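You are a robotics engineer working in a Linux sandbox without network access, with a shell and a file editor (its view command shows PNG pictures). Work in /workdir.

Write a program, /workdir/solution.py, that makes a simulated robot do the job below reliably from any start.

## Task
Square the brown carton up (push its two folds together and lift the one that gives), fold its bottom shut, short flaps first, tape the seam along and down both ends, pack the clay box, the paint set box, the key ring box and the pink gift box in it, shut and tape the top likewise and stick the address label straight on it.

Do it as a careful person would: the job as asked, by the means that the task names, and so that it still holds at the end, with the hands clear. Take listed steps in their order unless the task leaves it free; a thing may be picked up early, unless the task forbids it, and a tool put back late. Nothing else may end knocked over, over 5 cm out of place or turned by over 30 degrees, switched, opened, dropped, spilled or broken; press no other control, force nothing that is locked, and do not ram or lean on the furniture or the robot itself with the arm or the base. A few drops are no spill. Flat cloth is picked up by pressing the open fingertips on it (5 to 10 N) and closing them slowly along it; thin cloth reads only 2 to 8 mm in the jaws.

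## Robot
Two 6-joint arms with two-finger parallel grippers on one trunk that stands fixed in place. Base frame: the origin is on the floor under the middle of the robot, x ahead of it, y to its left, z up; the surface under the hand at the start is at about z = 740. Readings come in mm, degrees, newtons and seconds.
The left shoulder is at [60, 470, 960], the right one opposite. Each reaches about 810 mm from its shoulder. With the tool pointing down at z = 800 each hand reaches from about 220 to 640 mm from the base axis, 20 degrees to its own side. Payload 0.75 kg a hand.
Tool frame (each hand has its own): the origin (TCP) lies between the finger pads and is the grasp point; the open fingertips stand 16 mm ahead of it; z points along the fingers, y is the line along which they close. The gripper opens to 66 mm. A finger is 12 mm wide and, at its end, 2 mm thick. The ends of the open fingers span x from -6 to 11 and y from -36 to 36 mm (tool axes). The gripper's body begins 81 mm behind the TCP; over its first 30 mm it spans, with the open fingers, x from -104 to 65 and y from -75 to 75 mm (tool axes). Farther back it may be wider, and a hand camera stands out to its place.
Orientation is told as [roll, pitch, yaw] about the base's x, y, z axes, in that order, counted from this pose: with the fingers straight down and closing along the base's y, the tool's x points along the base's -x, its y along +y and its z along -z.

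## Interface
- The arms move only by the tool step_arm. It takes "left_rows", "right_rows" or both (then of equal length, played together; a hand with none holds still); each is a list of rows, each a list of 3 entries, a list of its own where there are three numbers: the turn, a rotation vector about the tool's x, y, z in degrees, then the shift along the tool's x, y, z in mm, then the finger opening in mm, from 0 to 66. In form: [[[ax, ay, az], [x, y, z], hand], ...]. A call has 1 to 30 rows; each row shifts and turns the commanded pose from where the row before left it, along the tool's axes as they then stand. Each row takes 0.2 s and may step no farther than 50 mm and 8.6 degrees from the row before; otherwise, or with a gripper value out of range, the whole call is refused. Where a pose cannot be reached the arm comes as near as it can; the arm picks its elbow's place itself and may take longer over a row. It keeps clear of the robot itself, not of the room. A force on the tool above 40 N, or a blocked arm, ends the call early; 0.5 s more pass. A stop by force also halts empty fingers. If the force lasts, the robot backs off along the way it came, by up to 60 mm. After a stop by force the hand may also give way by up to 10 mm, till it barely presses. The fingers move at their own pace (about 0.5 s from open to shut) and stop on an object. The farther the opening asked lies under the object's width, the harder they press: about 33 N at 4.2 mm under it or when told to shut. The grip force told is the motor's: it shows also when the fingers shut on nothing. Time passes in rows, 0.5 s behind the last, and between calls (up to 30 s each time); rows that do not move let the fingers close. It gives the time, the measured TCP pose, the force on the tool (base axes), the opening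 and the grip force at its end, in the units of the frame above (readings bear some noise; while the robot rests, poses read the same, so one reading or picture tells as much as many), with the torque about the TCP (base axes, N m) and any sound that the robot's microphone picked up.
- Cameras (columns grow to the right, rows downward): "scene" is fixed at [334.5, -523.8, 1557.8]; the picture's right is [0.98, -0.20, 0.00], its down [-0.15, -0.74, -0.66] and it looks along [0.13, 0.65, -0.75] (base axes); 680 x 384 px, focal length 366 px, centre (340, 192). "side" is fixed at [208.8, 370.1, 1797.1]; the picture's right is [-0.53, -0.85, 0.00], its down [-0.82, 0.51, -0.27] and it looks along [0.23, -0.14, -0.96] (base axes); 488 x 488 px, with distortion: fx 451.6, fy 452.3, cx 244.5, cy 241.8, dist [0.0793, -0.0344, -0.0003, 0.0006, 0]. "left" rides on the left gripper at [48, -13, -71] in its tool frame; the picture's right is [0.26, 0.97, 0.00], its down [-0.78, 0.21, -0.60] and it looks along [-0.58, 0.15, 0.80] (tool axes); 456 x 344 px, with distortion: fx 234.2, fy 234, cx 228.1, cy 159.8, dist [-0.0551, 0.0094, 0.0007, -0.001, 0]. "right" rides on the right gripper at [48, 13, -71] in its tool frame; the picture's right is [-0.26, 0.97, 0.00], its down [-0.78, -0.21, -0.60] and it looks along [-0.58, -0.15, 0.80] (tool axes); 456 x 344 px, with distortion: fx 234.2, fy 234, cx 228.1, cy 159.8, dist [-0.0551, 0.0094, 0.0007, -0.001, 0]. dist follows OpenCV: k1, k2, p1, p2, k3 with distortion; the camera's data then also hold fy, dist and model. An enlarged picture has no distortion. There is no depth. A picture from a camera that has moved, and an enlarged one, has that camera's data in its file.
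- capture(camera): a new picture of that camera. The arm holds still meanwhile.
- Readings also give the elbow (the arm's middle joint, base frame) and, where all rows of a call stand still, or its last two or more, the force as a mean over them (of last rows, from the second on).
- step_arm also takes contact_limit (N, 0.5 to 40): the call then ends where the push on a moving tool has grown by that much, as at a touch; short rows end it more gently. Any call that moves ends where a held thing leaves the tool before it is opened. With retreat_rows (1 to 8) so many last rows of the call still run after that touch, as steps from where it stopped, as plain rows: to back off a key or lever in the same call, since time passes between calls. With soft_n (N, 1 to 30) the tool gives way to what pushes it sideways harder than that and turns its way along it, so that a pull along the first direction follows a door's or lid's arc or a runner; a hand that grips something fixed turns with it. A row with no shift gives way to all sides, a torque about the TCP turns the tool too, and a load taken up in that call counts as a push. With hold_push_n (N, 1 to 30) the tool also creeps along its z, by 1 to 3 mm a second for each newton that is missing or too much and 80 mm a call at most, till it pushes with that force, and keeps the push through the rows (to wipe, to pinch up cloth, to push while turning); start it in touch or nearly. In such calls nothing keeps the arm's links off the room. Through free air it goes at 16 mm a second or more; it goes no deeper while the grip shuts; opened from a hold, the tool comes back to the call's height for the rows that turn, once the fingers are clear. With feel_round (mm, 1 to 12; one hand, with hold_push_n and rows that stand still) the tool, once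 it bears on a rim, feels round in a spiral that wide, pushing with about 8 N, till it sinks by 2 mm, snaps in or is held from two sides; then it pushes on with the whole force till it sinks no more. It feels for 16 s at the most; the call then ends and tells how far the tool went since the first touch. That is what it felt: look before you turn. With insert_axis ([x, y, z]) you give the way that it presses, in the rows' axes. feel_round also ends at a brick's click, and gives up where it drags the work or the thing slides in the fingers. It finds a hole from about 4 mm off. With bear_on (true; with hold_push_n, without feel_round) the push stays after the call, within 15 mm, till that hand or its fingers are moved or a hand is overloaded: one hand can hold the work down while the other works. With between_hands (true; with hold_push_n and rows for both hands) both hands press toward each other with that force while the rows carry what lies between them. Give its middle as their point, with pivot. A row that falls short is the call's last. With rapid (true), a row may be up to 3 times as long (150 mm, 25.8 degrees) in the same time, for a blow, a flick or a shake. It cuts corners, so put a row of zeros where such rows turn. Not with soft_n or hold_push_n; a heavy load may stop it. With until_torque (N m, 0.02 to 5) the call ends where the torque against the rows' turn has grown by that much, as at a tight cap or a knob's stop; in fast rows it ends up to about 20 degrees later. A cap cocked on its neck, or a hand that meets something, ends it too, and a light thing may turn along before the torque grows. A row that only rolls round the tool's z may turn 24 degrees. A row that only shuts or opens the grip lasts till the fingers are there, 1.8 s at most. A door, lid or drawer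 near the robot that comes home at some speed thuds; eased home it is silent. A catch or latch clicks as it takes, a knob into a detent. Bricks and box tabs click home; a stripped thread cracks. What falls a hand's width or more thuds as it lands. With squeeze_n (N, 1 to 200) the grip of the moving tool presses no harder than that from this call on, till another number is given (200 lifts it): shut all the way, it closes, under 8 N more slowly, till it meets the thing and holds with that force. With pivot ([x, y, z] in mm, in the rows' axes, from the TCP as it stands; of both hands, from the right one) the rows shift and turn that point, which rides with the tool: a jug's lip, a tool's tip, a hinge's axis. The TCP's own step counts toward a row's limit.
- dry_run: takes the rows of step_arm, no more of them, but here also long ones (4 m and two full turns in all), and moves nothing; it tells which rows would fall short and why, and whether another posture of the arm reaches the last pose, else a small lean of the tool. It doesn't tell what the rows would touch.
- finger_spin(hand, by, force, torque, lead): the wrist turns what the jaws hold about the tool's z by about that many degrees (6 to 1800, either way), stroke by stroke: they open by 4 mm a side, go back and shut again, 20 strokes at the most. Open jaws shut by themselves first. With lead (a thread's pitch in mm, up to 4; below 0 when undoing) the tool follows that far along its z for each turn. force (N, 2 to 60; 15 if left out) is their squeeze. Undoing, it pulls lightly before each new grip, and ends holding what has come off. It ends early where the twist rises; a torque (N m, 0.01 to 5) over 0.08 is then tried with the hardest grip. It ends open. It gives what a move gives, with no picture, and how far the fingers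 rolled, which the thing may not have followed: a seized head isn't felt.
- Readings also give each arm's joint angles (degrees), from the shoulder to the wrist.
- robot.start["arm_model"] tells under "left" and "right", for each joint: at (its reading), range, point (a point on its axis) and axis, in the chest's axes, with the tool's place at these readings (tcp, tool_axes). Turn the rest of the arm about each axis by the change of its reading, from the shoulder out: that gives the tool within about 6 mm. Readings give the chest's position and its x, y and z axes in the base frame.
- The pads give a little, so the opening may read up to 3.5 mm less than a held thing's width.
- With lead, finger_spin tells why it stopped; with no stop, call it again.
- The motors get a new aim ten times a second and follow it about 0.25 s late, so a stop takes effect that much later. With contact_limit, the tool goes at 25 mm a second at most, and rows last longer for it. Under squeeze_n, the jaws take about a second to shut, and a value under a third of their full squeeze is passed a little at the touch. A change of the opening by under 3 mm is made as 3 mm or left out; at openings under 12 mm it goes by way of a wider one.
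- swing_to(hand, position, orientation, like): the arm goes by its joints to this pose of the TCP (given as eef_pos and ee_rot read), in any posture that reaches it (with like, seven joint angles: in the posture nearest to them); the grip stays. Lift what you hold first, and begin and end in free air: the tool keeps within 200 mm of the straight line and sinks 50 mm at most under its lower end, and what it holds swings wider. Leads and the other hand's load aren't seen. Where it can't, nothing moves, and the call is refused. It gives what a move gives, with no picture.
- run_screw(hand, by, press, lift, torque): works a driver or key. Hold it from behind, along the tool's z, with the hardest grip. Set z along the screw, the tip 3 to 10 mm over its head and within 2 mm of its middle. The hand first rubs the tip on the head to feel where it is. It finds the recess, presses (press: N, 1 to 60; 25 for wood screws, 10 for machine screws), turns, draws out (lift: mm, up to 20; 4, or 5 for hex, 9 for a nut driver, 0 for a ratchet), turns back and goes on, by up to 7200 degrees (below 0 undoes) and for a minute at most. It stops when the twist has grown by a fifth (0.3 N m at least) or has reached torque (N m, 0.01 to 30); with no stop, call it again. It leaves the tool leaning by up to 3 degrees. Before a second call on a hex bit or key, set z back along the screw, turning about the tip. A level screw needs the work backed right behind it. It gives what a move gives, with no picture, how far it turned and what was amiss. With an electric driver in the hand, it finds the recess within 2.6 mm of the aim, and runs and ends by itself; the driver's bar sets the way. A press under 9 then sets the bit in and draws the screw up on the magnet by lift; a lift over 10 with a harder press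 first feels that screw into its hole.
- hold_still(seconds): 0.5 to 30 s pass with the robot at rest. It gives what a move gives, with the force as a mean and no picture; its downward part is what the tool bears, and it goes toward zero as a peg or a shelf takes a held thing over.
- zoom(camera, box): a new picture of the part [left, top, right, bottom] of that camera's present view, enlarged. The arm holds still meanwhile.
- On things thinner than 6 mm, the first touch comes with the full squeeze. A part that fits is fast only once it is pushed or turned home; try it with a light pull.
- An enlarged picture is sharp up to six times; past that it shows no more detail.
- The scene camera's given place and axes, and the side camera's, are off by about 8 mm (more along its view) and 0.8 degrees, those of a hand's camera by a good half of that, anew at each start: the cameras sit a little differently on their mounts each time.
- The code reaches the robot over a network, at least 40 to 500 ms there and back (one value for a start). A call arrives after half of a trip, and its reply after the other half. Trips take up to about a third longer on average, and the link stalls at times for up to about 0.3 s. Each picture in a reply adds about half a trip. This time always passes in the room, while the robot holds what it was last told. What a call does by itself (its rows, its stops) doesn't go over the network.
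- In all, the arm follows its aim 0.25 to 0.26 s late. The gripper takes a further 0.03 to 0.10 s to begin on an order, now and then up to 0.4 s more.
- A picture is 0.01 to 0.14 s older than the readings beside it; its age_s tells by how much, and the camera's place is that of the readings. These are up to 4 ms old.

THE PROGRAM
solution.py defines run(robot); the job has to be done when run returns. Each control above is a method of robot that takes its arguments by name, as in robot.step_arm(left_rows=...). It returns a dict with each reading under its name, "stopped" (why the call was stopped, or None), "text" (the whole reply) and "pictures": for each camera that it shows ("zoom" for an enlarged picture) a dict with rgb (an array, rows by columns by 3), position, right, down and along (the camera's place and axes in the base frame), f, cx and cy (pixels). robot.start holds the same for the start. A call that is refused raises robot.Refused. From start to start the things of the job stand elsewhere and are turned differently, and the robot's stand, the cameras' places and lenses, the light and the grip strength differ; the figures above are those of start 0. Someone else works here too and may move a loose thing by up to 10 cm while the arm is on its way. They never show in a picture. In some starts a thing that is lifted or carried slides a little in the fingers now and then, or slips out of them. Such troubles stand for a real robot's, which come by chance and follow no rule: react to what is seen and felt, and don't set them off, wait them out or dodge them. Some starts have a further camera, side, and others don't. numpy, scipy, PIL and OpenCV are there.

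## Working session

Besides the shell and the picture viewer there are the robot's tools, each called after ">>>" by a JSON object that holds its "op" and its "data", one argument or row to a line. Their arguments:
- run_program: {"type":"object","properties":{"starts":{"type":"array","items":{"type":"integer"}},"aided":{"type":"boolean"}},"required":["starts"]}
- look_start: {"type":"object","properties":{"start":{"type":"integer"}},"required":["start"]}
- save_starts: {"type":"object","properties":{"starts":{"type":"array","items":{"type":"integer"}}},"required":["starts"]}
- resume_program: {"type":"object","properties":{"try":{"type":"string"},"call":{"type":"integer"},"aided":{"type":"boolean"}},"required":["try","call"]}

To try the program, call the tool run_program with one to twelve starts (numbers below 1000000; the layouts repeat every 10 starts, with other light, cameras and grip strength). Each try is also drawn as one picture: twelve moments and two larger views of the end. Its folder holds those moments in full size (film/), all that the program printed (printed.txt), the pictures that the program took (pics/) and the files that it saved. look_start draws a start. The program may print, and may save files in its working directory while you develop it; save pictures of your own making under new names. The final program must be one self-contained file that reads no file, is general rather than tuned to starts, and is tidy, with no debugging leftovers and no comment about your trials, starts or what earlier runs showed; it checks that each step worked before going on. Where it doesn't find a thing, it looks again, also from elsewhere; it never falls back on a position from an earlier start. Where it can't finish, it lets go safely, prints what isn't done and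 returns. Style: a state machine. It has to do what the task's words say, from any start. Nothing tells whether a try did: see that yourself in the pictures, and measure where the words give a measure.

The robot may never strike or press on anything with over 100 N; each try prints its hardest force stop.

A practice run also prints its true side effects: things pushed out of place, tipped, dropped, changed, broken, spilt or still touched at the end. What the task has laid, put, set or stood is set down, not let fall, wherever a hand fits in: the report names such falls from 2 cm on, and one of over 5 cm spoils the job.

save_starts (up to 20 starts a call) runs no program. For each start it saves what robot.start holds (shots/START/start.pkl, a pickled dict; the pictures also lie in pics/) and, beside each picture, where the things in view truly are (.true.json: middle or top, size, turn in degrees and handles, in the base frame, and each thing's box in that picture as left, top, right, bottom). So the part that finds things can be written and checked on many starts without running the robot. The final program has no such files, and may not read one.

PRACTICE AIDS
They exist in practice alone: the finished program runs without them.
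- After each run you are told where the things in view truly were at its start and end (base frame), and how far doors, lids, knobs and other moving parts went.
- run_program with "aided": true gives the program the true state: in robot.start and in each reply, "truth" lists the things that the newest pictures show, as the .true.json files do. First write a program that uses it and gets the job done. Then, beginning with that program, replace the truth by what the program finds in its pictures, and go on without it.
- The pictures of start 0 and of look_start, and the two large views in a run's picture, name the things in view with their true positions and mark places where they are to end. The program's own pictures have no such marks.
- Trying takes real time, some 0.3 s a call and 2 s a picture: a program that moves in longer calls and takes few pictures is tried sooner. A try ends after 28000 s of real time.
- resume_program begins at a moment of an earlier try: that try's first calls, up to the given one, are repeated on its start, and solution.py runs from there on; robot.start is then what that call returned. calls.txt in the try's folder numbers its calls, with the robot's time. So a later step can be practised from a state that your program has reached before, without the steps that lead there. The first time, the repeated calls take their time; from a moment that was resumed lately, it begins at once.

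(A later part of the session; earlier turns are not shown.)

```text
truly, at the start (base frame, mm): brown carton middle [460.0, 105.0, 742.0], turned -106.0 degrees; clay box middle [467.0, 301.0, 765.0], turned -167.0 degrees; brown carton inside top [417.0, 117.0, 818.0], turned -106.0 degrees; paint set box middle [453.0, 380.0, 763.0], turned -174.0 degrees; key ring box middle [439.0, 458.0, 761.0], turned -164.0 degrees; pink gift box middle [425.0, 537.0, 767.0], turned -177.0 degrees; address label middle [423.0, -260.0, 815.0], turned -94.0 degrees; red tape gun middle [457.0, -412.0, 769.0], turned -2.0 degrees; order ware board middle [451.0, 420.0, 744.0], turned -170.0 degrees; orange t-shirt middle [694.0, -658.0, 772.0], its own corners (two of the hem, then the upper outer ends) [[689.0, -579.0, 741.0], [698.0, -651.0, 741.0], [596.0, -708.0, 741.0], [771.0, -604.0, 741.0]], the middle of its top edge [672.0, -742.0, 745.0], 21% lying open; label feeder middle [449.0, -262.0, 777.0], turned -94.0 degrees; brown carton left bottom flap middle [387.0, 162.0, 748.0], turned to 0.0 degrees (shut 90.0, open 0.0); brown carton front bottom flap middle [374.0, 129.0, 742.0], turned to 0.0 degrees (shut 90.0, open 0.0); brown carton left wall middle [469.0, 139.0, 748.0], turned to 2.0 degrees (shut 90.0, open 0.0); door lever middle [89.0, 671.0, 1021.0], turned to -0.0 degrees (shut 0.0, open 40.0)
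truly, at the end (base frame, mm): clay box middle [467.0, 301.0, 765.0], turned -167.0 degrees; brown carton inside top [417.0, 117.0, 818.0], turned -106.0 degrees; paint set box middle [453.0, 380.0, 763.0], turned -174.0 degrees; key ring box middle [439.0, 458.0, 761.0], turned -164.0 degrees; pink gift box middle [425.0, 537.0, 767.0], turned -177.0 degrees; address label middle [423.0, -260.0, 815.0], turned -94.0 degrees; brown carton right bottom flap middle [328.0, -50.0, 744.0], turned to -0.0 degrees (shut 90.0, open 0.0); brown carton back bottom flap middle [334.0, -15.0, 751.0], turned to 0.0 degrees (shut 90.0, open 0.0); brown carton back wall middle [420.0, -39.0, 751.0], turned to 178.0 degrees (shut 90.0, open 0.0); label feeder middle [449.0, -262.0, 777.0], turned -94.0 degrees; brown carton back top flap middle [505.0, -63.0, 751.0], turned to 0.0 degrees (shut 90.0, open 0.0); door lever middle [89.0, 671.0, 1021.0], turned to -0.0 degrees (shut 0.0, open 40.0); order ware board middle [451.0, 420.0, 744.0], turned -170.0 degrees; brown carton front bottom flap middle [374.0, 129.0, 742.0], turned to 0.0 degrees (shut 90.0, open 0.0); brown carton left bottom flap middle [387.0, 162.0, 748.0], turned to 0.0 degrees (shut 90.0, open 0.0); brown carton left wall middle [469.0, 139.0, 748.0], turned to 2.0 degrees (shut 90.0, open 0.0)
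truly, parts that move: brown carton left bottom flap turns from 90 (shut) to 0 (open) degrees: 0 at the start, 0 to 0 on the way, 0 at the end; brown carton front bottom flap turns from 90 (shut) to 0 (open) degrees: 0 at the start, 0 to 0 on the way, 0 at the end; brown carton left wall turns from 90 (shut) to 0 (open) degrees: 2 at the start, 2 to 2 on the way, 2 at the end; door lever turns from 0 (shut) to 40 (open) degrees: -0 at the start, -0 to -0 on the way, -0 at the end; brown carton back bottom flap turns from 90 (shut) to 0 (open) degrees: 0 at the start, 0 to 0 on the way, 0 at the end; brown carton left top flap turns from 90 (shut) to 0 (open) degrees: 0 at the start, 0 to 0 on the way, 0 at the end; brown carton front top flap turns from 90 (shut) to 0 (open) degrees: 0 at the start, 0 to 0 on the way, 0 at the end; brown carton back wall turns from 90 (shut) to 0 (open) degrees: 178 at the start, 178 to 178 on the way, 178 at the end

start 4: the program ran to its end; ended at 129 s after 64 calls; force stops 0; side effects: none; picture: runs/089_start4/film.png
truly, at the start (base frame, mm): brown carton middle [430.0, 100.0, 742.0], turned -90.0 degrees; clay box middle [341.0, 411.0, 765.0], turned 111.0 degrees; brown carton inside top [385.0, 100.0, 818.0], turned -90.0 degrees; paint set box middle [417.0, 436.0, 763.0], turned 104.0 degrees; key ring box middle [493.0, 461.0, 761.0], turned 114.0 degrees; pink gift box middle [568.0, 487.0, 767.0], turned 101.0 degrees; address label middle [469.0, -250.0, 815.0], turned -90.0 degrees; red tape gun middle [454.0, -405.0, 769.0], turned 0.0 degrees; orange t-shirt middle [694.0, -658.0, 772.0], its own corners (two of the hem, then the upper outer ends) [[689.0, -579.0, 741.0], [698.0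, -651.0, 741.0], [596.0, -708.0, 741.0], [771.0, -604.0, 741.0]], the middle of its top edge [672.0, -742.0, 745.0], 21% lying open; brown carton left bottom flap middle [345.0, 135.0, 748.0], turned to 0.0 degrees (shut 90.0, open 0.0); brown carton left wall middle [430.0, 135.0, 748.0], turned to 2.0 degrees (shut 90.0, open 0.0); brown carton front bottom flap middle [341.0, 100.0, 742.0], turned to 0.0 degrees (shut 90.0, open 0.0); label feeder middle [495.0, -250.0, 777.0], turned -90.0 degrees; order ware board middle [456.0, 444.0, 744.0], turned 108.0 degrees; brown carton left top flap middle [515.0, 135.0, 748.0], turned to 0.0 degrees (shut 90.0, open 0.0); brown carton front top flap middle [519.0, 100.0, 742.0], turned to 0.0 degrees (shut 90.0, open 0.0)
truly, at the end (base frame, mm): clay box middle [341.0, 411.0, 765.0], turned 111.0 degrees; brown carton inside top [385.0, 100.0, 818.0], turned -90.0 degrees; paint set box middle [417.0, 436.0, 763.0], turned 104.0 degrees; key ring box middle [493.0, 461.0, 761.0], turned 114.0 degrees; pink gift box middle [568.0, 487.0, 767.0], turned 101.0 degrees; address label middle [469.0, -250.0, 815.0], turned -90.0 degrees; brown carton back bottom flap middle [341.0, -50.0, 751.0], turned to 0.0 degrees (shut 90.0, open 0.0); brown carton back wall middle [430.0, -50.0, 751.0], turned to 178.0 degrees (shut 90.0, open 0.0); label feeder middle [495.0, -250.0, 777.0], turned -90.0 degrees; brown carton front bottom flap middle [341.0, 100.0, 742.0], turned to 0.0 degrees (shut 90.0, open 0.0); brown carton back top flap middle [519.0, -50.0, 751.0], turned to 0.0 degrees (shut 90.0, open 0.0); door lever middle [89.0, 671.0, 1021.0], turned to -0.0 degrees (shut 0.0, open 40.0); brown carton left bottom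 flap middle [345.0, 135.0, 748.0], turned to 0.0 degrees (shut 90.0, open 0.0); order ware board middle [456.0, 444.0, 744.0], turned 108.0 degrees; brown carton left wall middle [430.0, 135.0, 748.0], turned to 2.0 degrees (shut 90.0, open 0.0); brown carton front top flap middle [519.0, 100.0, 742.0], turned to 0.0 degrees (shut 90.0, open 0.0)
truly, parts that move: brown carton left bottom flap turns from 90 (shut) to 0 (open) degrees: 0 at the start, 0 to 0 on the way, 0 at the end; brown carton left wall turns from 90 (shut) to 0 (open) degrees: 2 at the start, 2 to 2 on the way, 2 at the end; brown carton front bottom flap turns from 90 (shut) to 0 (open) degrees: 0 at the start, 0 to 0 on the way, 0 at the end; brown carton left top flap turns from 90 (shut) to 0 (open) degrees: 0 at the start, 0 to 0 on the way, 0 at the end; brown carton front top flap turns from 90 (shut) to 0 (open) degrees: 0 at the start, 0 to 0 on the way, 0 at the end; door lever turns from 0 (shut) to 40 (open) degrees: -0 at the start, -0 to -0 on the way, -0 at the end; brown carton back bottom flap turns from 90 (shut) to 0 (open) degrees: 0 at the start, 0 to 0 on the way, 0 at the end; brown carton back wall turns from 90 (shut) to 0 (open) degrees: 178 at the start, 178 to 178 on the way, 178 at the end

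start 5: the program ran to its end; ended at 107 s after 64 calls; force stops 0; side effects: none; picture: runs/089_start5/film.png
truly, at the start (base frame, mm): brown carton middle [480.0, 100.0, 742.0], turned -90.0 degrees; clay box middle [461.0, 574.0, 765.0], turned 0.0 degrees; brown carton inside top [435.0, 100.0, 818.0], turned -90.0 degrees; paint set box middle [458.0, 494.0, 763.0], turned -7.0 degrees; key ring box middle [454.0, 414.0, 761.0], turned 3.0 degrees; pink gift box middle [451.0, 334.0, 767.0], turned -10.0 degrees; address label middle [519.0, -250.0, 815.0], turned -90.0 degrees; brown carton back bottom flap middle [391.0, -50.0, 751.0], turned to 0.0 degrees (shut 90.0, open 0.0); order ware board middle [451.0, 454.0, 744.0], turned -3.0 degrees; brown carton back wall middle [480.0, -50.0, 751.0], turned to 178.0 degrees (shut 90.0, open 0.0); brown carton front bottom flap middle [391.0, 100.0, 742.0], turned to 0.0 degrees (shut 90.0, open 0.0); brown carton left bottom flap middle [395.0, 135.0, 748.0], turned to 0.0 degrees (shut 90.0, open 0.0); brown carton left wall middle [480.0, 135.0, 748.0], turned to 2.0 degrees (shut 90.0, open 0.0); door lever middle [139.0, 671.0, 1021.0], turned to -0.0 degrees (shut 0.0, open 40.0); brown carton back top flap middle [569.0, -50.0, 751.0], turned to 0.0 degrees (shut 90.0, open 0.0); brown carton right top flap middle [565.0, -85.0, 744.0], turned to -0.0 degrees (shut 90.0, open 0.0)
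truly, at the end (base frame, mm): brown carton middle [480.0, 100.0, 742.0], turned -90.0 degrees; clay box middle [461.0, 574.0, 765.0], turned 0.0 degrees; brown carton inside top [435.0, 100.0, 818.0], turned -90.0 degrees; paint set box middle [458.0, 494.0, 763.0], turned -7.0 degrees; key ring box middle [454.0, 414.0, 761.0], turned 3.0 degrees; pink gift box middle [451.0, 334.0, 767.0], turned -10.0 degrees; address label middle [519.0, -250.0, 815.0], turned -90.0 degrees; brown carton back bottom flap middle [391.0, -50.0, 751.0], turned to 0.0 degrees (shut 90.0, open 0.0); door lever middle [139.0, 671.0, 1021.0], turned to -0.0 degrees (shut 0.0, open 40.0); brown carton back wall middle [480.0, -50.0, 751.0], turned to 178.0 degrees (shut 90.0, open 0.0); brown carton front bottom flap middle [391.0, 100.0, 742.0], turned to 0.0 degrees (shut 90.0, open 0.0); order ware board middle [451.0, 454.0, 744.0], turned -3.0 degrees; label feeder middle [545.0, -250.0, 777.0], turned -90.0 degrees; brown carton left bottom flap middle [395.0, 135.0, 748.0], turned to 0.0 degrees (shut 90.0, open 0.0); brown carton right top flap middle [565.0, -85.0, 744.0], turned to -0.0 degrees (shut 90.0, open 0.0); brown carton back top flap middle [569.0, -50.0, 751.0], turned to 0.0 degrees (shut 90.0, open 0.0)
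truly, parts that move: brown carton back bottom flap turns from 90 (shut) to 0 (open) degrees: 0 at the start, 0 to 0 on the way, 0 at the end; brown carton back wall turns from 90 (shut) to 0 (open) degrees: 178 at the start, 178 to 178 on the way, 178 at the end; brown carton front bottom flap turns from 90 (shut) to 0 (open) degrees: 0 at the start, 0 to 0 on the way, 0 at the end; brown carton left bottom flap turns from 90 (shut) to 0 (open) degrees: 0 at the start, 0 to 0 on the way, 0 at the end; brown carton left wall turns from 90 (shut) to 0 (open) degrees: 2 at the start, 2 to 2 on the way, 2 at the end; door lever turns from 0 (shut) to 40 (open) degrees: -0 at the start, -0 to -0 on the way, -0 at the end; brown carton back top flap turns from 90 (shut) to 0 (open) degrees: 0 at the start, 0 to 0 on the way, 0 at the end; brown carton right top flap turns from 90 (shut) to 0 (open) degrees: -0 at the start, -0 to -0 on the way, -0 at the end

start 6: the program ran to its end; ended at 105 s after 64 calls; force stops 0; side effects: none; picture: runs/089_start6/film.png
truly, at the start (base frame, mm): brown carton middle [430.0, 100.0, 742.0], turned -90.0 degrees; clay box middle [434.0, 284.0, 765.0], turned 179.0 degrees; brown carton inside top [385.0, 100.0, 818.0], turned -90.0 degrees; paint set box middle [439.0, 364.0, 763.0], turned 172.0 degrees; key ring box middle [445.0, 444.0, 761.0], turned -178.0 degrees; pink gift box middle [451.0, 524.0, 767.0], turned 169.0 degrees; address label middle [469.0, -250.0, 815.0], turned -90.0 degrees; brown carton back bottom flap middle [341.0, -50.0, 751.0], turned to 0.0 degrees (shut 90.0, open 0.0); brown carton front bottom flap middle [341.0, 100.0, 742.0], turned to 0.0 degrees (shut 90.0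, open 0.0); brown carton back wall middle [430.0, -50.0, 751.0], turned to 178.0 degrees (shut 90.0, open 0.0); brown carton left bottom flap middle [345.0, 135.0, 748.0], turned to 0.0 degrees (shut 90.0, open 0.0); brown carton left wall middle [430.0, 135.0, 748.0], turned to 2.0 degrees (shut 90.0, open 0.0); brown carton back top flap middle [519.0, -50.0, 751.0], turned to 0.0 degrees (shut 90.0, open 0.0); brown carton front top flap middle [519.0, 100.0, 742.0], turned to 0.0 degrees (shut 90.0, open 0.0); order ware board middle [447.0, 404.0, 744.0], turned 176.0 degrees; brown carton left top flap middle [515.0, 135.0, 748.0], turned to 0.0 degrees (shut 90.0, open 0.0)
truly, at the end (base frame, mm): clay box middle [434.0, 284.0, 765.0], turned 179.0 degrees; brown carton inside top [385.0, 100.0, 818.0], turned -90.0 degrees; paint set box middle [439.0, 364.0, 763.0], turned 172.0 degrees; key ring box middle [445.0, 444.0, 761.0], turned -178.0 degrees; pink gift box middle [451.0, 524.0, 767.0], turned 169.0 degrees; address label middle [469.0, -250.0, 815.0], turned -90.0 degrees; brown carton back bottom flap middle [341.0, -50.0, 751.0], turned to 0.0 degrees (shut 90.0, open 0.0); brown carton back wall middle [430.0, -50.0, 751.0], turned to 178.0 degrees (shut 90.0, open 0.0); label feeder middle [495.0, -250.0, 777.0], turned -90.0 degrees; brown carton back top flap middle [519.0, -50.0, 751.0], turned to 0.0 degrees (shut 90.0, open 0.0); brown carton front bottom flap middle [341.0, 100.0, 742.0], turned to 0.0 degrees (shut 90.0, open 0.0); door lever middle [89.0, 671.0, 1021.0], turned to -0.0 degrees (shut 0.0, open 40.0); order ware board middle [447.0, 404.0, 744.0], turned 176.0 degrees; brown carton left bottom flap middle [345.0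, 135.0, 748.0], turned to 0.0 degrees (shut 90.0, open 0.0); brown carton left wall middle [430.0, 135.0, 748.0], turned to 2.0 degrees (shut 90.0, open 0.0); brown carton front top flap middle [519.0, 100.0, 742.0], turned to 0.0 degrees (shut 90.0, open 0.0)
truly, parts that move: brown carton back bottom flap turns from 90 (shut) to 0 (open) degrees: 0 at the start, 0 to 0 on the way, 0 at the end; brown carton front bottom flap turns from 90 (shut) to 0 (open) degrees: 0 at the start, 0 to 0 on the way, 0 at the end; brown carton back wall turns from 90 (shut) to 0 (open) degrees: 178 at the start, 178 to 178 on the way, 178 at the end; brown carton left bottom flap turns from 90 (shut) to 0 (open) degrees: 0 at the start, 0 to 0 on the way, 0 at the end; brown carton left wall turns from 90 (shut) to 0 (open) degrees: 2 at the start, 2 to 2 on the way, 2 at the end; brown carton back top flap turns from 90 (shut) to 0 (open) degrees: 0 at the start, 0 to 0 on the way, 0 at the end; brown carton front top flap turns from 90 (shut) to 0 (open) degrees: 0 at the start, 0 to 0 on the way, 0 at the end; brown carton left top flap turns from 90 (shut) to 0 (open) degrees: 0 at the start, 0 to 0 on the way, 0 at the end

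start 7: the program ran to its end; ended at 110 s after 64 calls; force stops 0; side effects: none; picture: runs/089_start7/film.png
truly, at the start (base frame, mm): brown carton middle [449.0, 87.0, 742.0], turned -80.0 degrees; clay box middle [425.0, 521.0, 765.0], turned 31.0 degrees; brown carton inside top [405.0, 80.0, 818.0], turned -80.0 degrees; paint set box middle [463.0, 450.0, 763.0], turned 24.0 degrees; key ring box middle [502.0, 380.0, 761.0], turned 34.0 degrees; pink gift box middle [540.0, 310.0, 767.0], turned 21.0 degrees; address label middle [440.0, -253.0, 815.0], turned -91.0 degrees; brown carton front bottom flap middle [362.0, 72.0, 742.0], turned to 0.0 degrees (shut 90.0, open 0.0); brown carton back bottom flap middle [388.0, -76.0, 751.0], turned to 0.0 degrees (shut 90.0, open 0.0); brown carton left bottom flap middle [359.0, 107.0, 748.0], turned to 0.0 degrees (shut 90.0, open 0.0); brown carton back wall middle [475.0, -60.0, 751.0], turned to 178.0 degrees (shut 90.0, open 0.0); brown carton left wall middle [443.0, 122.0, 748.0], turned to 2.0 degrees (shut 90.0, open 0.0); brown carton front top flap middle [537.0, 103.0, 742.0], turned to 0.0 degrees (shut 90.0, open 0.0); brown carton left top flap middle [527.0, 137.0, 748.0], turned to 0.0 degrees (shut 90.0, open 0.0); brown carton back top flap middle [563.0, -45.0, 751.0], turned to 0.0 degrees (shut 90.0, open 0.0); brown carton right top flap middle [565.0, -80.0, 744.0], turned to -0.0 degrees (shut 90.0, open 0.0)
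truly, at the end (base frame, mm): brown carton middle [449.0, 87.0, 742.0], turned -80.0 degrees; clay box middle [425.0, 521.0, 765.0], turned 31.0 degrees; brown carton inside top [405.0, 80.0, 818.0], turned -80.0 degrees; paint set box middle [463.0, 450.0, 763.0], turned 24.0 degrees; key ring box middle [502.0, 380.0, 761.0], turned 34.0 degrees; pink gift box middle [540.0, 310.0, 767.0], turned 21.0 degrees; address label middle [440.0, -253.0, 815.0], turned -91.0 degrees; brown carton back bottom flap middle [388.0, -76.0, 751.0], turned to 0.0 degrees (shut 90.0, open 0.0); label feeder middle [466.0, -253.0, 777.0], turned -91.0 degrees; brown carton back wall middle [475.0, -60.0, 751.0], turned to 178.0 degrees (shut 90.0, open 0.0); brown carton front bottom flap middle [362.0, 72.0, 742.0], turned to 0.0 degrees (shut 90.0, open 0.0); brown carton left bottom flap middle [359.0, 107.0, 748.0], turned to 0.0 degrees (shut 90.0, open 0.0); door lever middle [89.0, 671.0, 1021.0], turned to -0.0 degrees (shut 0.0, open 40.0); order ware board middle [478.0, 413.0, 744.0], turned 28.0 degrees; brown carton right top flap middle [565.0, -80.0, 744.0], turned to -0.0 degrees (shut 90.0, open 0.0); brown carton back top flap middle [563.0, -45.0, 751.0], turned to 0.0 degrees (shut 90.0, open 0.0)
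truly, parts that move: brown carton front bottom flap turns from 90 (shut) to 0 (open) degrees: 0 at the start, 0 to 0 on the way, 0 at the end; brown carton back bottom flap turns from 90 (shut) to 0 (open) degrees: 0 at the start, 0 to 0 on the way, 0 at the end; brown carton left bottom flap turns from 90 (shut) to 0 (open) degrees: 0 at the start, 0 to 0 on the way, 0 at the end; brown carton back wall turns from 90 (shut) to 0 (open) degrees: 178 at the start, 178 to 178 on the way, 178 at the end; brown carton left wall turns from 90 (shut) to 0 (open) degrees: 2 at the start, 2 to 2 on the way, 2 at the end; brown carton front top flap turns from 90 (shut) to 0 (open) degrees: 0 at the start, 0 to 0 on the way, 0 at the end; brown carton left top flap turns from 90 (shut) to 0 (open) degrees: 0 at the start, 0 to 0 on the way, 0 at the end; brown carton back top flap turns from 90 (shut) to 0 (open) degrees: 0 at the start, 0 to 0 on the way, 0 at the end

start 8: the program ran to its end; ended at 119 s after 64 calls; force stops 0; side effects: none; picture: runs/089_start8/film.png
truly, at the start (base frame, mm): brown carton middle [380.0, 100.0, 742.0], turned -90.0 degrees; clay box middle [382.0, 293.0, 765.0], turned 176.0 degrees; brown carton inside top [335.0, 100.0, 818.0], turned -90.0 degrees; paint set box middle [392.0, 372.0, 763.0], turned 169.0 degrees; key ring box middle [402.0, 451.0, 761.0], turned 179.0 degrees; pink gift box middle [412.0, 531.0, 767.0], turned 166.0 degrees; address label middle [419.0, -250.0, 815.0], turned -90.0 degrees; brown carton back bottom flap middle [291.0, -50.0, 751.0], turned to 0.0 degrees (shut 90.0, open 0.0); brown carton front bottom flap middle [291.0, 100.0, 742.0], turned to 0.0 degrees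 (shut 90.0, open 0.0); brown carton back wall middle [380.0, -50.0, 751.0], turned to 178.0 degrees (shut 90.0, open 0.0); brown carton left bottom flap middle [295.0, 135.0, 748.0], turned to 0.0 degrees (shut 90.0, open 0.0); brown carton left wall middle [380.0, 135.0, 748.0], turned to 2.0 degrees (shut 90.0, open 0.0); brown carton back top flap middle [469.0, -50.0, 751.0], turned to 0.0 degrees (shut 90.0, open 0.0); brown carton front top flap middle [469.0, 100.0, 742.0], turned to 0.0 degrees (shut 90.0, open 0.0); brown carton left top flap middle [465.0, 135.0, 748.0], turned to 0.0 degrees (shut 90.0, open 0.0); order ware board middle [402.0, 411.0, 744.0], turned 173.0 degrees
truly, at the end (base frame, mm): brown carton middle [380.0, 100.0, 742.0], turned -90.0 degrees; clay box middle [382.0, 293.0, 765.0], turned 176.0 degrees; brown carton inside top [335.0, 100.0, 818.0], turned -90.0 degrees; paint set box middle [392.0, 372.0, 763.0], turned 169.0 degrees; key ring box middle [402.0, 451.0, 761.0], turned 179.0 degrees; pink gift box middle [412.0, 531.0, 767.0], turned 166.0 degrees; address label middle [419.0, -250.0, 815.0], turned -90.0 degrees; brown carton back bottom flap middle [291.0, -50.0, 751.0], turned to 0.0 degrees (shut 90.0, open 0.0); brown carton back wall middle [380.0, -50.0, 751.0], turned to 178.0 degrees (shut 90.0, open 0.0); label feeder middle [445.0, -250.0, 777.0], turned -90.0 degrees; brown carton back top flap middle [469.0, -50.0, 751.0], turned to 0.0 degrees (shut 90.0, open 0.0); brown carton front bottom flap middle [291.0, 100.0, 742.0], turned to 0.0 degrees (shut 90.0, open 0.0); order ware board middle [402.0, 411.0, 744.0], turned 173.0 degrees; brown carton left bottom flap middle [295.0, 135.0, 748.0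], turned to 0.0 degrees (shut 90.0, open 0.0); brown carton left wall middle [380.0, 135.0, 748.0], turned to 2.0 degrees (shut 90.0, open 0.0); brown carton front top flap middle [469.0, 100.0, 742.0], turned to 0.0 degrees (shut 90.0, open 0.0)
truly, parts that move: brown carton back bottom flap turns from 90 (shut) to 0 (open) degrees: 0 at the start, 0 to 0 on the way, 0 at the end; brown carton front bottom flap turns from 90 (shut) to 0 (open) degrees: 0 at the start, 0 to 0 on the way, 0 at the end; brown carton back wall turns from 90 (shut) to 0 (open) degrees: 178 at the start, 178 to 178 on the way, 178 at the end; brown carton left bottom flap turns from 90 (shut) to 0 (open) degrees: 0 at the start, 0 to 0 on the way, 0 at the end; brown carton left wall turns from 90 (shut) to 0 (open) degrees: 2 at the start, 2 to 2 on the way, 2 at the end; brown carton back top flap turns from 90 (shut) to 0 (open) degrees: 0 at the start, 0 to 0 on the way, 0 at the end; brown carton front top flap turns from 90 (shut) to 0 (open) degrees: 0 at the start, 0 to 0 on the way, 0 at the end; brown carton left top flap turns from 90 (shut) to 0 (open) degrees: 0 at the start, 0 to 0 on the way, 0 at the end

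start 9: the program ran to its end; ended at 107 s after 64 calls; force stops 0; side effects: none; picture: runs/089_start9/film.png
truly, at the start (base frame, mm): brown carton middle [430.0, 100.0, 742.0], turned -90.0 degrees; clay box middle [344.0, 476.0, 765.0], turned 67.0 degrees; brown carton inside top [385.0, 100.0, 818.0], turned -90.0 degrees; paint set box middle [415.0, 441.0, 763.0], turned 60.0 degrees; key ring box middle [487.0, 406.0, 761.0], turned 70.0 degrees; pink gift box middle [559.0, 371.0, 767.0], turned 57.0 degrees; address label middle [469.0, -250.0, 815.0], turned -90.0 degrees; brown carton back bottom flap middle [341.0, -50.0, 751.0], turned to 0.0 degrees (shut 90.0, open 0.0); brown carton back wall middle [430.0, -50.0, 751.0], turned to 178.0 degrees (shut 90.0, open 0.0); brown carton front bottom flap middle [341.0, 100.0, 742.0], turned to 0.0 degrees (shut 90.0, open 0.0); brown carton left bottom flap middle [345.0, 135.0, 748.0], turned to 0.0 degrees (shut 90.0, open 0.0); order ware board middle [449.0, 419.0, 744.0], turned 64.0 degrees; brown carton left wall middle [430.0, 135.0, 748.0], turned to 2.0 degrees (shut 90.0, open 0.0); door lever middle [89.0, 671.0, 1021.0], turned to -0.0 degrees (shut 0.0, open 40.0); brown carton back top flap middle [519.0, -50.0, 751.0], turned to 0.0 degrees (shut 90.0, open 0.0); brown carton front top flap middle [519.0, 100.0, 742.0], turned to 0.0 degrees (shut 90.0, open 0.0)
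truly, at the end (base frame, mm): clay box middle [344.0, 476.0, 765.0], turned 67.0 degrees; brown carton inside top [385.0, 100.0, 818.0], turned -90.0 degrees; paint set box middle [415.0, 441.0, 763.0], turned 60.0 degrees; key ring box middle [487.0, 406.0, 761.0], turned 70.0 degrees; pink gift box middle [559.0, 371.0, 767.0], turned 57.0 degrees; address label middle [469.0, -250.0, 815.0], turned -90.0 degrees; brown carton back bottom flap middle [341.0, -50.0, 751.0], turned to 0.0 degrees (shut 90.0, open 0.0); brown carton back wall middle [430.0, -50.0, 751.0], turned to 178.0 degrees (shut 90.0, open 0.0); label feeder middle [495.0, -250.0, 777.0], turned -90.0 degrees; brown carton back top flap middle [519.0, -50.0, 751.0], turned to 0.0 degrees (shut 90.0, open 0.0); brown carton front bottom flap middle [341.0, 100.0, 742.0], turned to 0.0 degrees (shut 90.0, open 0.0); door lever middle [89.0, 671.0, 1021.0], turned to -0.0 degrees (shut 0.0, open 40.0); order ware board middle [449.0, 419.0, 744.0], turned 64.0 degrees; brown carton left bottom flap middle [345.0, 135.0, 748.0], turned to 0.0 degrees (shut 90.0, open 0.0); brown carton left wall middle [430.0, 135.0, 748.0], turned to 2.0 degrees (shut 90.0, open 0.0); brown carton front top flap middle [519.0, 100.0, 742.0], turned to 0.0 degrees (shut 90.0, open 0.0)
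truly, parts that move: brown carton back bottom flap turns from 90 (shut) to 0 (open) degrees: 0 at the start, 0 to 0 on the way, 0 at the end; brown carton back wall turns from 90 (shut) to 0 (open) degrees: 178 at the start, 178 to 178 on the way, 178 at the end; brown carton front bottom flap turns from 90 (shut) to 0 (open) degrees: 0 at the start, 0 to 0 on the way, 0 at the end; brown carton left bottom flap turns from 90 (shut) to 0 (open) degrees: 0 at the start, 0 to 0 on the way, 0 at the end; brown carton left wall turns from 90 (shut) to 0 (open) degrees: 2 at the start, 2 to 2 on the way, 2 at the end; door lever turns from 0 (shut) to 40 (open) degrees: -0 at the start, -0 to -0 on the way, -0 at the end; brown carton back top flap turns from 90 (shut) to 0 (open) degrees: 0 at the start, 0 to 0 on the way, 0 at the end; brown carton front top flap turns from 90 (shut) to 0 (open) degrees: 0 at the start, 0 to 0 on the way, 0 at the end

start 15: the program ran to its end; ended at 119 s after 64 calls; force stops 0; side effects: none; picture: runs/089_start15/film.png
truly, at the start (base frame, mm): clay box middle [462.0, 573.0, 765.0], turned 0.0 degrees; brown carton inside top [435.0, 100.0, 818.0], turned -90.0 degrees; paint set box middle [458.0, 494.0, 763.0], turned -7.0 degrees; key ring box middle [454.0, 414.0, 761.0], turned 3.0 degrees; pink gift box middle [451.0, 334.0, 767.0], turned -10.0 degrees; address label middle [519.0, -250.0, 815.0], turned -90.0 degrees; brown carton back bottom flap middle [391.0, -50.0, 751.0], turned to 0.0 degrees (shut 90.0, open 0.0); brown carton front bottom flap middle [391.0, 100.0, 742.0], turned to 0.0 degrees (shut 90.0, open 0.0); brown carton back wall middle [480.0, -50.0, 751.0], turned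 to 178.0 degrees (shut 90.0, open 0.0); brown carton left bottom flap middle [395.0, 135.0, 748.0], turned to 0.0 degrees (shut 90.0, open 0.0); brown carton left wall middle [480.0, 135.0, 748.0], turned to 2.0 degrees (shut 90.0, open 0.0); brown carton back top flap middle [569.0, -50.0, 751.0], turned to 0.0 degrees (shut 90.0, open 0.0); brown carton front top flap middle [569.0, 100.0, 742.0], turned to 0.0 degrees (shut 90.0, open 0.0); brown carton left top flap middle [565.0, 135.0, 748.0], turned to 0.0 degrees (shut 90.0, open 0.0); door lever middle [139.0, 671.0, 1021.0], turned to -0.0 degrees (shut 0.0, open 40.0); label feeder middle [545.0, -250.0, 777.0], turned -90.0 degrees
truly, at the end (base frame, mm): clay box middle [462.0, 573.0, 765.0], turned 0.0 degrees; brown carton inside top [435.0, 100.0, 818.0], turned -90.0 degrees; paint set box middle [458.0, 494.0, 763.0], turned -7.0 degrees; key ring box middle [454.0, 414.0, 761.0], turned 3.0 degrees; pink gift box middle [451.0, 334.0, 767.0], turned -10.0 degrees; address label middle [519.0, -250.0, 815.0], turned -90.0 degrees; brown carton back bottom flap middle [391.0, -50.0, 751.0], turned to 0.0 degrees (shut 90.0, open 0.0); door lever middle [139.0, 671.0, 1021.0], turned to -0.0 degrees (shut 0.0, open 40.0); brown carton back wall middle [480.0, -50.0, 751.0], turned to 178.0 degrees (shut 90.0, open 0.0); brown carton front bottom flap middle [391.0, 100.0, 742.0], turned to 0.0 degrees (shut 90.0, open 0.0); order ware board middle [451.0, 454.0, 744.0], turned -3.0 degrees; label feeder middle [545.0, -250.0, 777.0], turned -90.0 degrees; brown carton left bottom flap middle [395.0, 135.0, 748.0], turned to 0.0 degrees (shut 90.0, open 0.0); brown carton back top flap middle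 [569.0, -50.0, 751.0], turned to 0.0 degrees (shut 90.0, open 0.0); brown carton left wall middle [480.0, 135.0, 748.0], turned to 2.0 degrees (shut 90.0, open 0.0); brown carton front top flap middle [569.0, 100.0, 742.0], turned to 0.0 degrees (shut 90.0, open 0.0)
truly, parts that move: brown carton back bottom flap turns from 90 (shut) to 0 (open) degrees: 0 at the start, 0 to 0 on the way, 0 at the end; brown carton front bottom flap turns from 90 (shut) to 0 (open) degrees: 0 at the start, 0 to 0 on the way, 0 at the end; brown carton back wall turns from 90 (shut) to 0 (open) degrees: 178 at the start, 178 to 178 on the way, 178 at the end; brown carton left bottom flap turns from 90 (shut) to 0 (open) degrees: 0 at the start, 0 to 0 on the way, 0 at the end; brown carton left wall turns from 90 (shut) to 0 (open) degrees: 2 at the start, 2 to 2 on the way, 2 at the end; brown carton back top flap turns from 90 (shut) to 0 (open) degrees: 0 at the start, 0 to 0 on the way, 0 at the end; brown carton front top flap turns from 90 (shut) to 0 (open) degrees: 0 at the start, 0 to 0 on the way, 0 at the end; brown carton left top flap turns from 90 (shut) to 0 (open) degrees: 0 at the start, 0 to 0 on the way, 0 at the end

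start 18: the program ran to its end; ended at 106 s after 64 calls; force stops 0; side effects: none; picture: runs/089_start18/film.png
truly, at the start (base frame, mm): brown carton middle [380.0, 100.0, 742.0], turned -90.0 degrees; clay box middle [383.0, 292.0, 765.0], turned 176.0 degrees; brown carton inside top [335.0, 100.0, 818.0], turned -90.0 degrees; paint set box middle [392.0, 372.0, 763.0], turned 169.0 degrees; key ring box middle [402.0, 451.0, 761.0], turned 179.0 degrees; pink gift box middle [412.0, 531.0, 767.0], turned 166.0 degrees; address label middle [419.0, -250.0, 815.0], turned -90.0 degrees; brown carton back wall middle [380.0, -50.0, 751.0], turned to 178.0 degrees (shut 90.0, open 0.0); brown carton back bottom flap middle [291.0, -50.0, 751.0], turned to 0.0 degrees (shut 90.0, open 0.0); brown carton right wall middle [380.0, -85.0, 744.0], turned to 2.0 degrees (shut 90.0, open 0.0); brown carton right bottom flap middle [295.0, -85.0, 744.0], turned to -0.0 degrees (shut 90.0, open 0.0); brown carton front bottom flap middle [291.0, 100.0, 742.0], turned to 0.0 degrees (shut 90.0, open 0.0); brown carton back top flap middle [469.0, -50.0, 751.0], turned to 0.0 degrees (shut 90.0, open 0.0); brown carton left wall middle [380.0, 135.0, 748.0], turned to 2.0 degrees (shut 90.0, open 0.0); brown carton left bottom flap middle [295.0, 135.0, 748.0], turned to 0.0 degrees (shut 90.0, open 0.0); brown carton front top flap middle [469.0, 100.0, 742.0], turned to 0.0 degrees (shut 90.0, open 0.0)
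truly, at the end (base frame, mm): brown carton middle [380.0, 100.0, 742.0], turned -90.0 degrees; clay box middle [383.0, 292.0, 765.0], turned 176.0 degrees; brown carton inside top [335.0, 100.0, 818.0], turned -90.0 degrees; paint set box middle [392.0, 372.0, 763.0], turned 169.0 degrees; key ring box middle [402.0, 451.0, 761.0], turned 179.0 degrees; pink gift box middle [412.0, 531.0, 767.0], turned 166.0 degrees; address label middle [419.0, -250.0, 815.0], turned -90.0 degrees; brown carton right bottom flap middle [295.0, -85.0, 744.0], turned to -0.0 degrees (shut 90.0, open 0.0); brown carton back bottom flap middle [291.0, -50.0, 751.0], turned to 0.0 degrees (shut 90.0, open 0.0); brown carton right wall middle [380.0, -85.0, 744.0], turned to 2.0 degrees (shut 90.0, open 0.0); brown carton back wall middle [380.0, -50.0, 751.0], turned to 178.0 degrees (shut 90.0, open 0.0); label feeder middle [445.0, -250.0, 777.0], turned -90.0 degrees; brown carton back top flap middle [469.0, -50.0, 751.0], turned to 0.0 degrees (shut 90.0, open 0.0); brown carton front bottom flap middle [291.0, 100.0, 742.0], turned to 0.0 degrees (shut 90.0, open 0.0); order ware board middle [402.0, 411.0, 744.0], turned 173.0 degrees; brown carton left bottom flap middle [295.0, 135.0, 748.0], turned to 0.0 degrees (shut 90.0, open 0.0)
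truly, parts that move: brown carton back wall turns from 90 (shut) to 0 (open) degrees: 178 at the start, 178 to 178 on the way, 178 at the end; brown carton back bottom flap turns from 90 (shut) to 0 (open) degrees: 0 at the start, 0 to 0 on the way, 0 at the end; brown carton right wall turns from 90 (shut) to 0 (open) degrees: 2 at the start, 2 to 2 on the way, 2 at the end; brown carton right bottom flap turns from 90 (shut) to 0 (open) degrees: -0 at the start, -0 to -0 on the way, -0 at the end; brown carton front bottom flap turns from 90 (shut) to 0 (open) degrees: 0 at the start, 0 to 0 on the way, 0 at the end; brown carton back top flap turns from 90 (shut) to 0 (open) degrees: 0 at the start, 0 to 0 on the way, 0 at the end; brown carton left wall turns from 90 (shut) to 0 (open) degrees: 2 at the start, 2 to 2 on the way, 2 at the end; brown carton left bottom flap turns from 90 (shut) to 0 (open) degrees: 0 at the start, 0 to 0 on the way, 0 at the end
```

```bash
cd /workdir/runs; ls | tail -12; for d in $(ls | tail -12); do echo $d; grep -v look $d/log.txt | cut -c1-260; done
```

```text
089_start0
089_start1
089_start15
089_start18
089_start2
089_start3
089_start4
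089_start5
089_start6
089_start7
089_start8
089_start9
089_start0
3 [417.8 111.4  89.9   2. ]
43 [433.2 102.   90.7  -1.9  -0.5   0.2   4.1   0.7  -0.1   0.3   0.4  -0.5   0.1  -1.5  -1.5   0.3  -0.2  -0.8  15.7   9.6  21.2   0.1   0.   -0.    0.4  -2.    7.4   0.   -0.1  -0.1   0.3   0.9   1.3   0.1  -0.   -0.4
  -2.4  -4.3   8.8] 0.9509283819628647 2868
089_start1
3 [427.4  96.8  90.1   2. ]
43 [432.4 100.6  90.    0.5   0.5  -0.4  -1.3  -0.3  -2.1  -0.7  -0.5   0.7   1.6  -1.1  -3.4   0.2  -0.2   0.3   4.8   0.7  16.2   0.4  -0.7  -0.6  -2.7  -1.5  -1.5   0.    0.1   0.1   0.4  -5.4   4.7  -0.    0.2  -0.
   1.5  -4.9  11.6] 0.9646074646074646 2998
089_start15
3 [475.9  97.7  89.4   2. ]
43 [482.9  93.8  89.5   0.5   0.    0.1   0.4  -1.9  -0.2   0.8   0.4  -0.   -4.1   0.6  -1.2  -0.3  -0.2  -0.4  -5.9   0.   19.   -0.    0.    0.    1.   -0.3  -4.5  -0.6  -0.4  -0.3  -4.5  -0.8  -1.4   0.1   0.3   0.9
  -0.2  -5.4  10.9] 0.9699222710375127 2870
089_start18
3 [353.1 117.6  90.6   2. ]
43 [385.4 105.1  90.2   0.6   1.   -0.7  -3.7  -0.4   2.2   1.1   0.1  -0.3  -0.8  -3.5   1.    0.1   0.9  -0.1  10.4  -3.2  21.9  -0.   -0.2  -0.1  -2.6   2.   -3.6   0.    0.2   0.1  -2.8  -5.5  -5.5   0.    0.3  -0.6
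   7.   -0.9  18.5] 0.8503427265803504 2233
089_start2
3 [463.1  90.4  82.7   2. ]
43 [451.7  85.4  82.7   0.4   0.3  -0.2  -0.2  -1.6   4.3  -0.8  -0.3   0.2   1.1  -0.   -0.6   0.2  -0.6   0.   -1.9   2.3   6.4   0.    0.1   0.1   3.9  -3.5   1.5  -0.3  -0.   -0.1  -0.2   1.2   8.1  -0.5  -0.1   0.2
   2.   -2.4  20.9] 0.9577028885832187 2785
089_start3
3 [448.1  94.7  74.5   2. ]
43 [458.7 106.4  74.7  -0.2   0.5  -0.5   0.    1.5  -1.3   0.5   0.1  -0.2  -0.9   0.7  -0.5   0.8  -0.2   0.4   6.7   6.1  -4.6   0.2   0.2   0.1  -1.2   0.8  10.3  -0.1   0.4   0.3   0.1  -5.1   0.2   0.3  -0.6  -0.5
   3.7  -4.4   6.4] 0.9234576047509073 2799
089_start4
3 [424.  132.7  90.6   2. ]
43 [432.   97.7  89.8  -0.2  -0.3   0.4   1.2  -1.4   1.    0.7   0.2  -0.1  -2.6  -0.2   0.7  -0.6   0.8   0.9  12.5   6.1  -5.9   0.2   0.4   0.3  -0.8  -2.9   3.   -0.3  -0.3  -0.2  -1.   -3.2   8.4  -0.2  -0.    0.4
  -2.4  -2.8  12.9] 0.9759306803594352 3041
089_start5
3 [475.3  99.8  90.2   2. ]
43 [481.9  93.9  89.6   0.6   0.1   0.    0.3  -1.9  -0.4   0.8   0.4  -0.   -4.1   0.6  -0.9  -0.2   0.2   0.6  -4.8   5.1   2.3   0.2  -0.1  -0.1   2.4  -1.4  -0.    0.   -0.   -0.   -1.   -0.7   5.3  -0.1   0.2  -0.1
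   2.4  -5.4  13.1] 0.9708874079270431 2768
089_start6
3 [421.9 112.5  90.    2. ]
43 [427.8 100.7  89.8  -0.2   0.2   0.1   0.    0.7   0.5   0.3  -0.1  -0.2   0.    0.3   1.4   0.2   0.3   0.1   0.1  12.3   0.8   0.1  -0.2  -0.2  -0.4   0.6  -0.1  -0.    0.1   0.1   2.5  -0.3   7.3   0.    0.   -0.3
   3.4  -2.1  -1.4] 0.9183070866141733 2799
089_start7
3 [470.4  81.   98.9   2. ]
43 [455.4  90.3 100.1  -0.9  -0.1   0.3   1.   -0.8   0.3   0.1   0.   -0.3   0.7  -1.6  -1.7   0.8  -1.2  -0.2   5.    7.3  21.    0.4   0.5   0.3  -1.8   2.5   0.3  -0.2   0.4   0.3   2.6  -4.1  -5.4   0.1  -0.1  -0.1
   1.   -3.2  12.1] 0.9388794567062818 2765
089_start8
3 [372.   96.   90.2   2. ]
43 [385.5 103.7  90.3   0.6   0.5  -0.3  -3.7  -0.6   2.1   1.1  -0.1  -0.2  -0.7  -3.5   0.2  -0.5   0.1  -0.4   3.9   4.8  -0.2  -0.3  -0.1  -0.1   1.7   1.1   7.    0.2  -0.3  -0.2  -4.2  -1.8   6.6   0.    0.   -0.8
   2.1  -3.7   1.3] 0.9005412719891746 2662
089_start9
3 [437.7 119.9  90.4   2. ]
43 [432.3  97.4  89.4  -0.2   0.3  -0.5   1.9  -1.1   0.2  -1.8  -0.2  -0.    3.2   1.3   4.7  -0.5  -0.5   0.8  -9.2  -2.   -4.1   0.3  -0.4  -0.2   0.7   0.8   8.2   0.1   0.1   0.1  -2.8  -2.8  -1.7  -0.1   0.1   0.8
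   1.8  -5.1  20.3] 0.9523026315789473 2895
```

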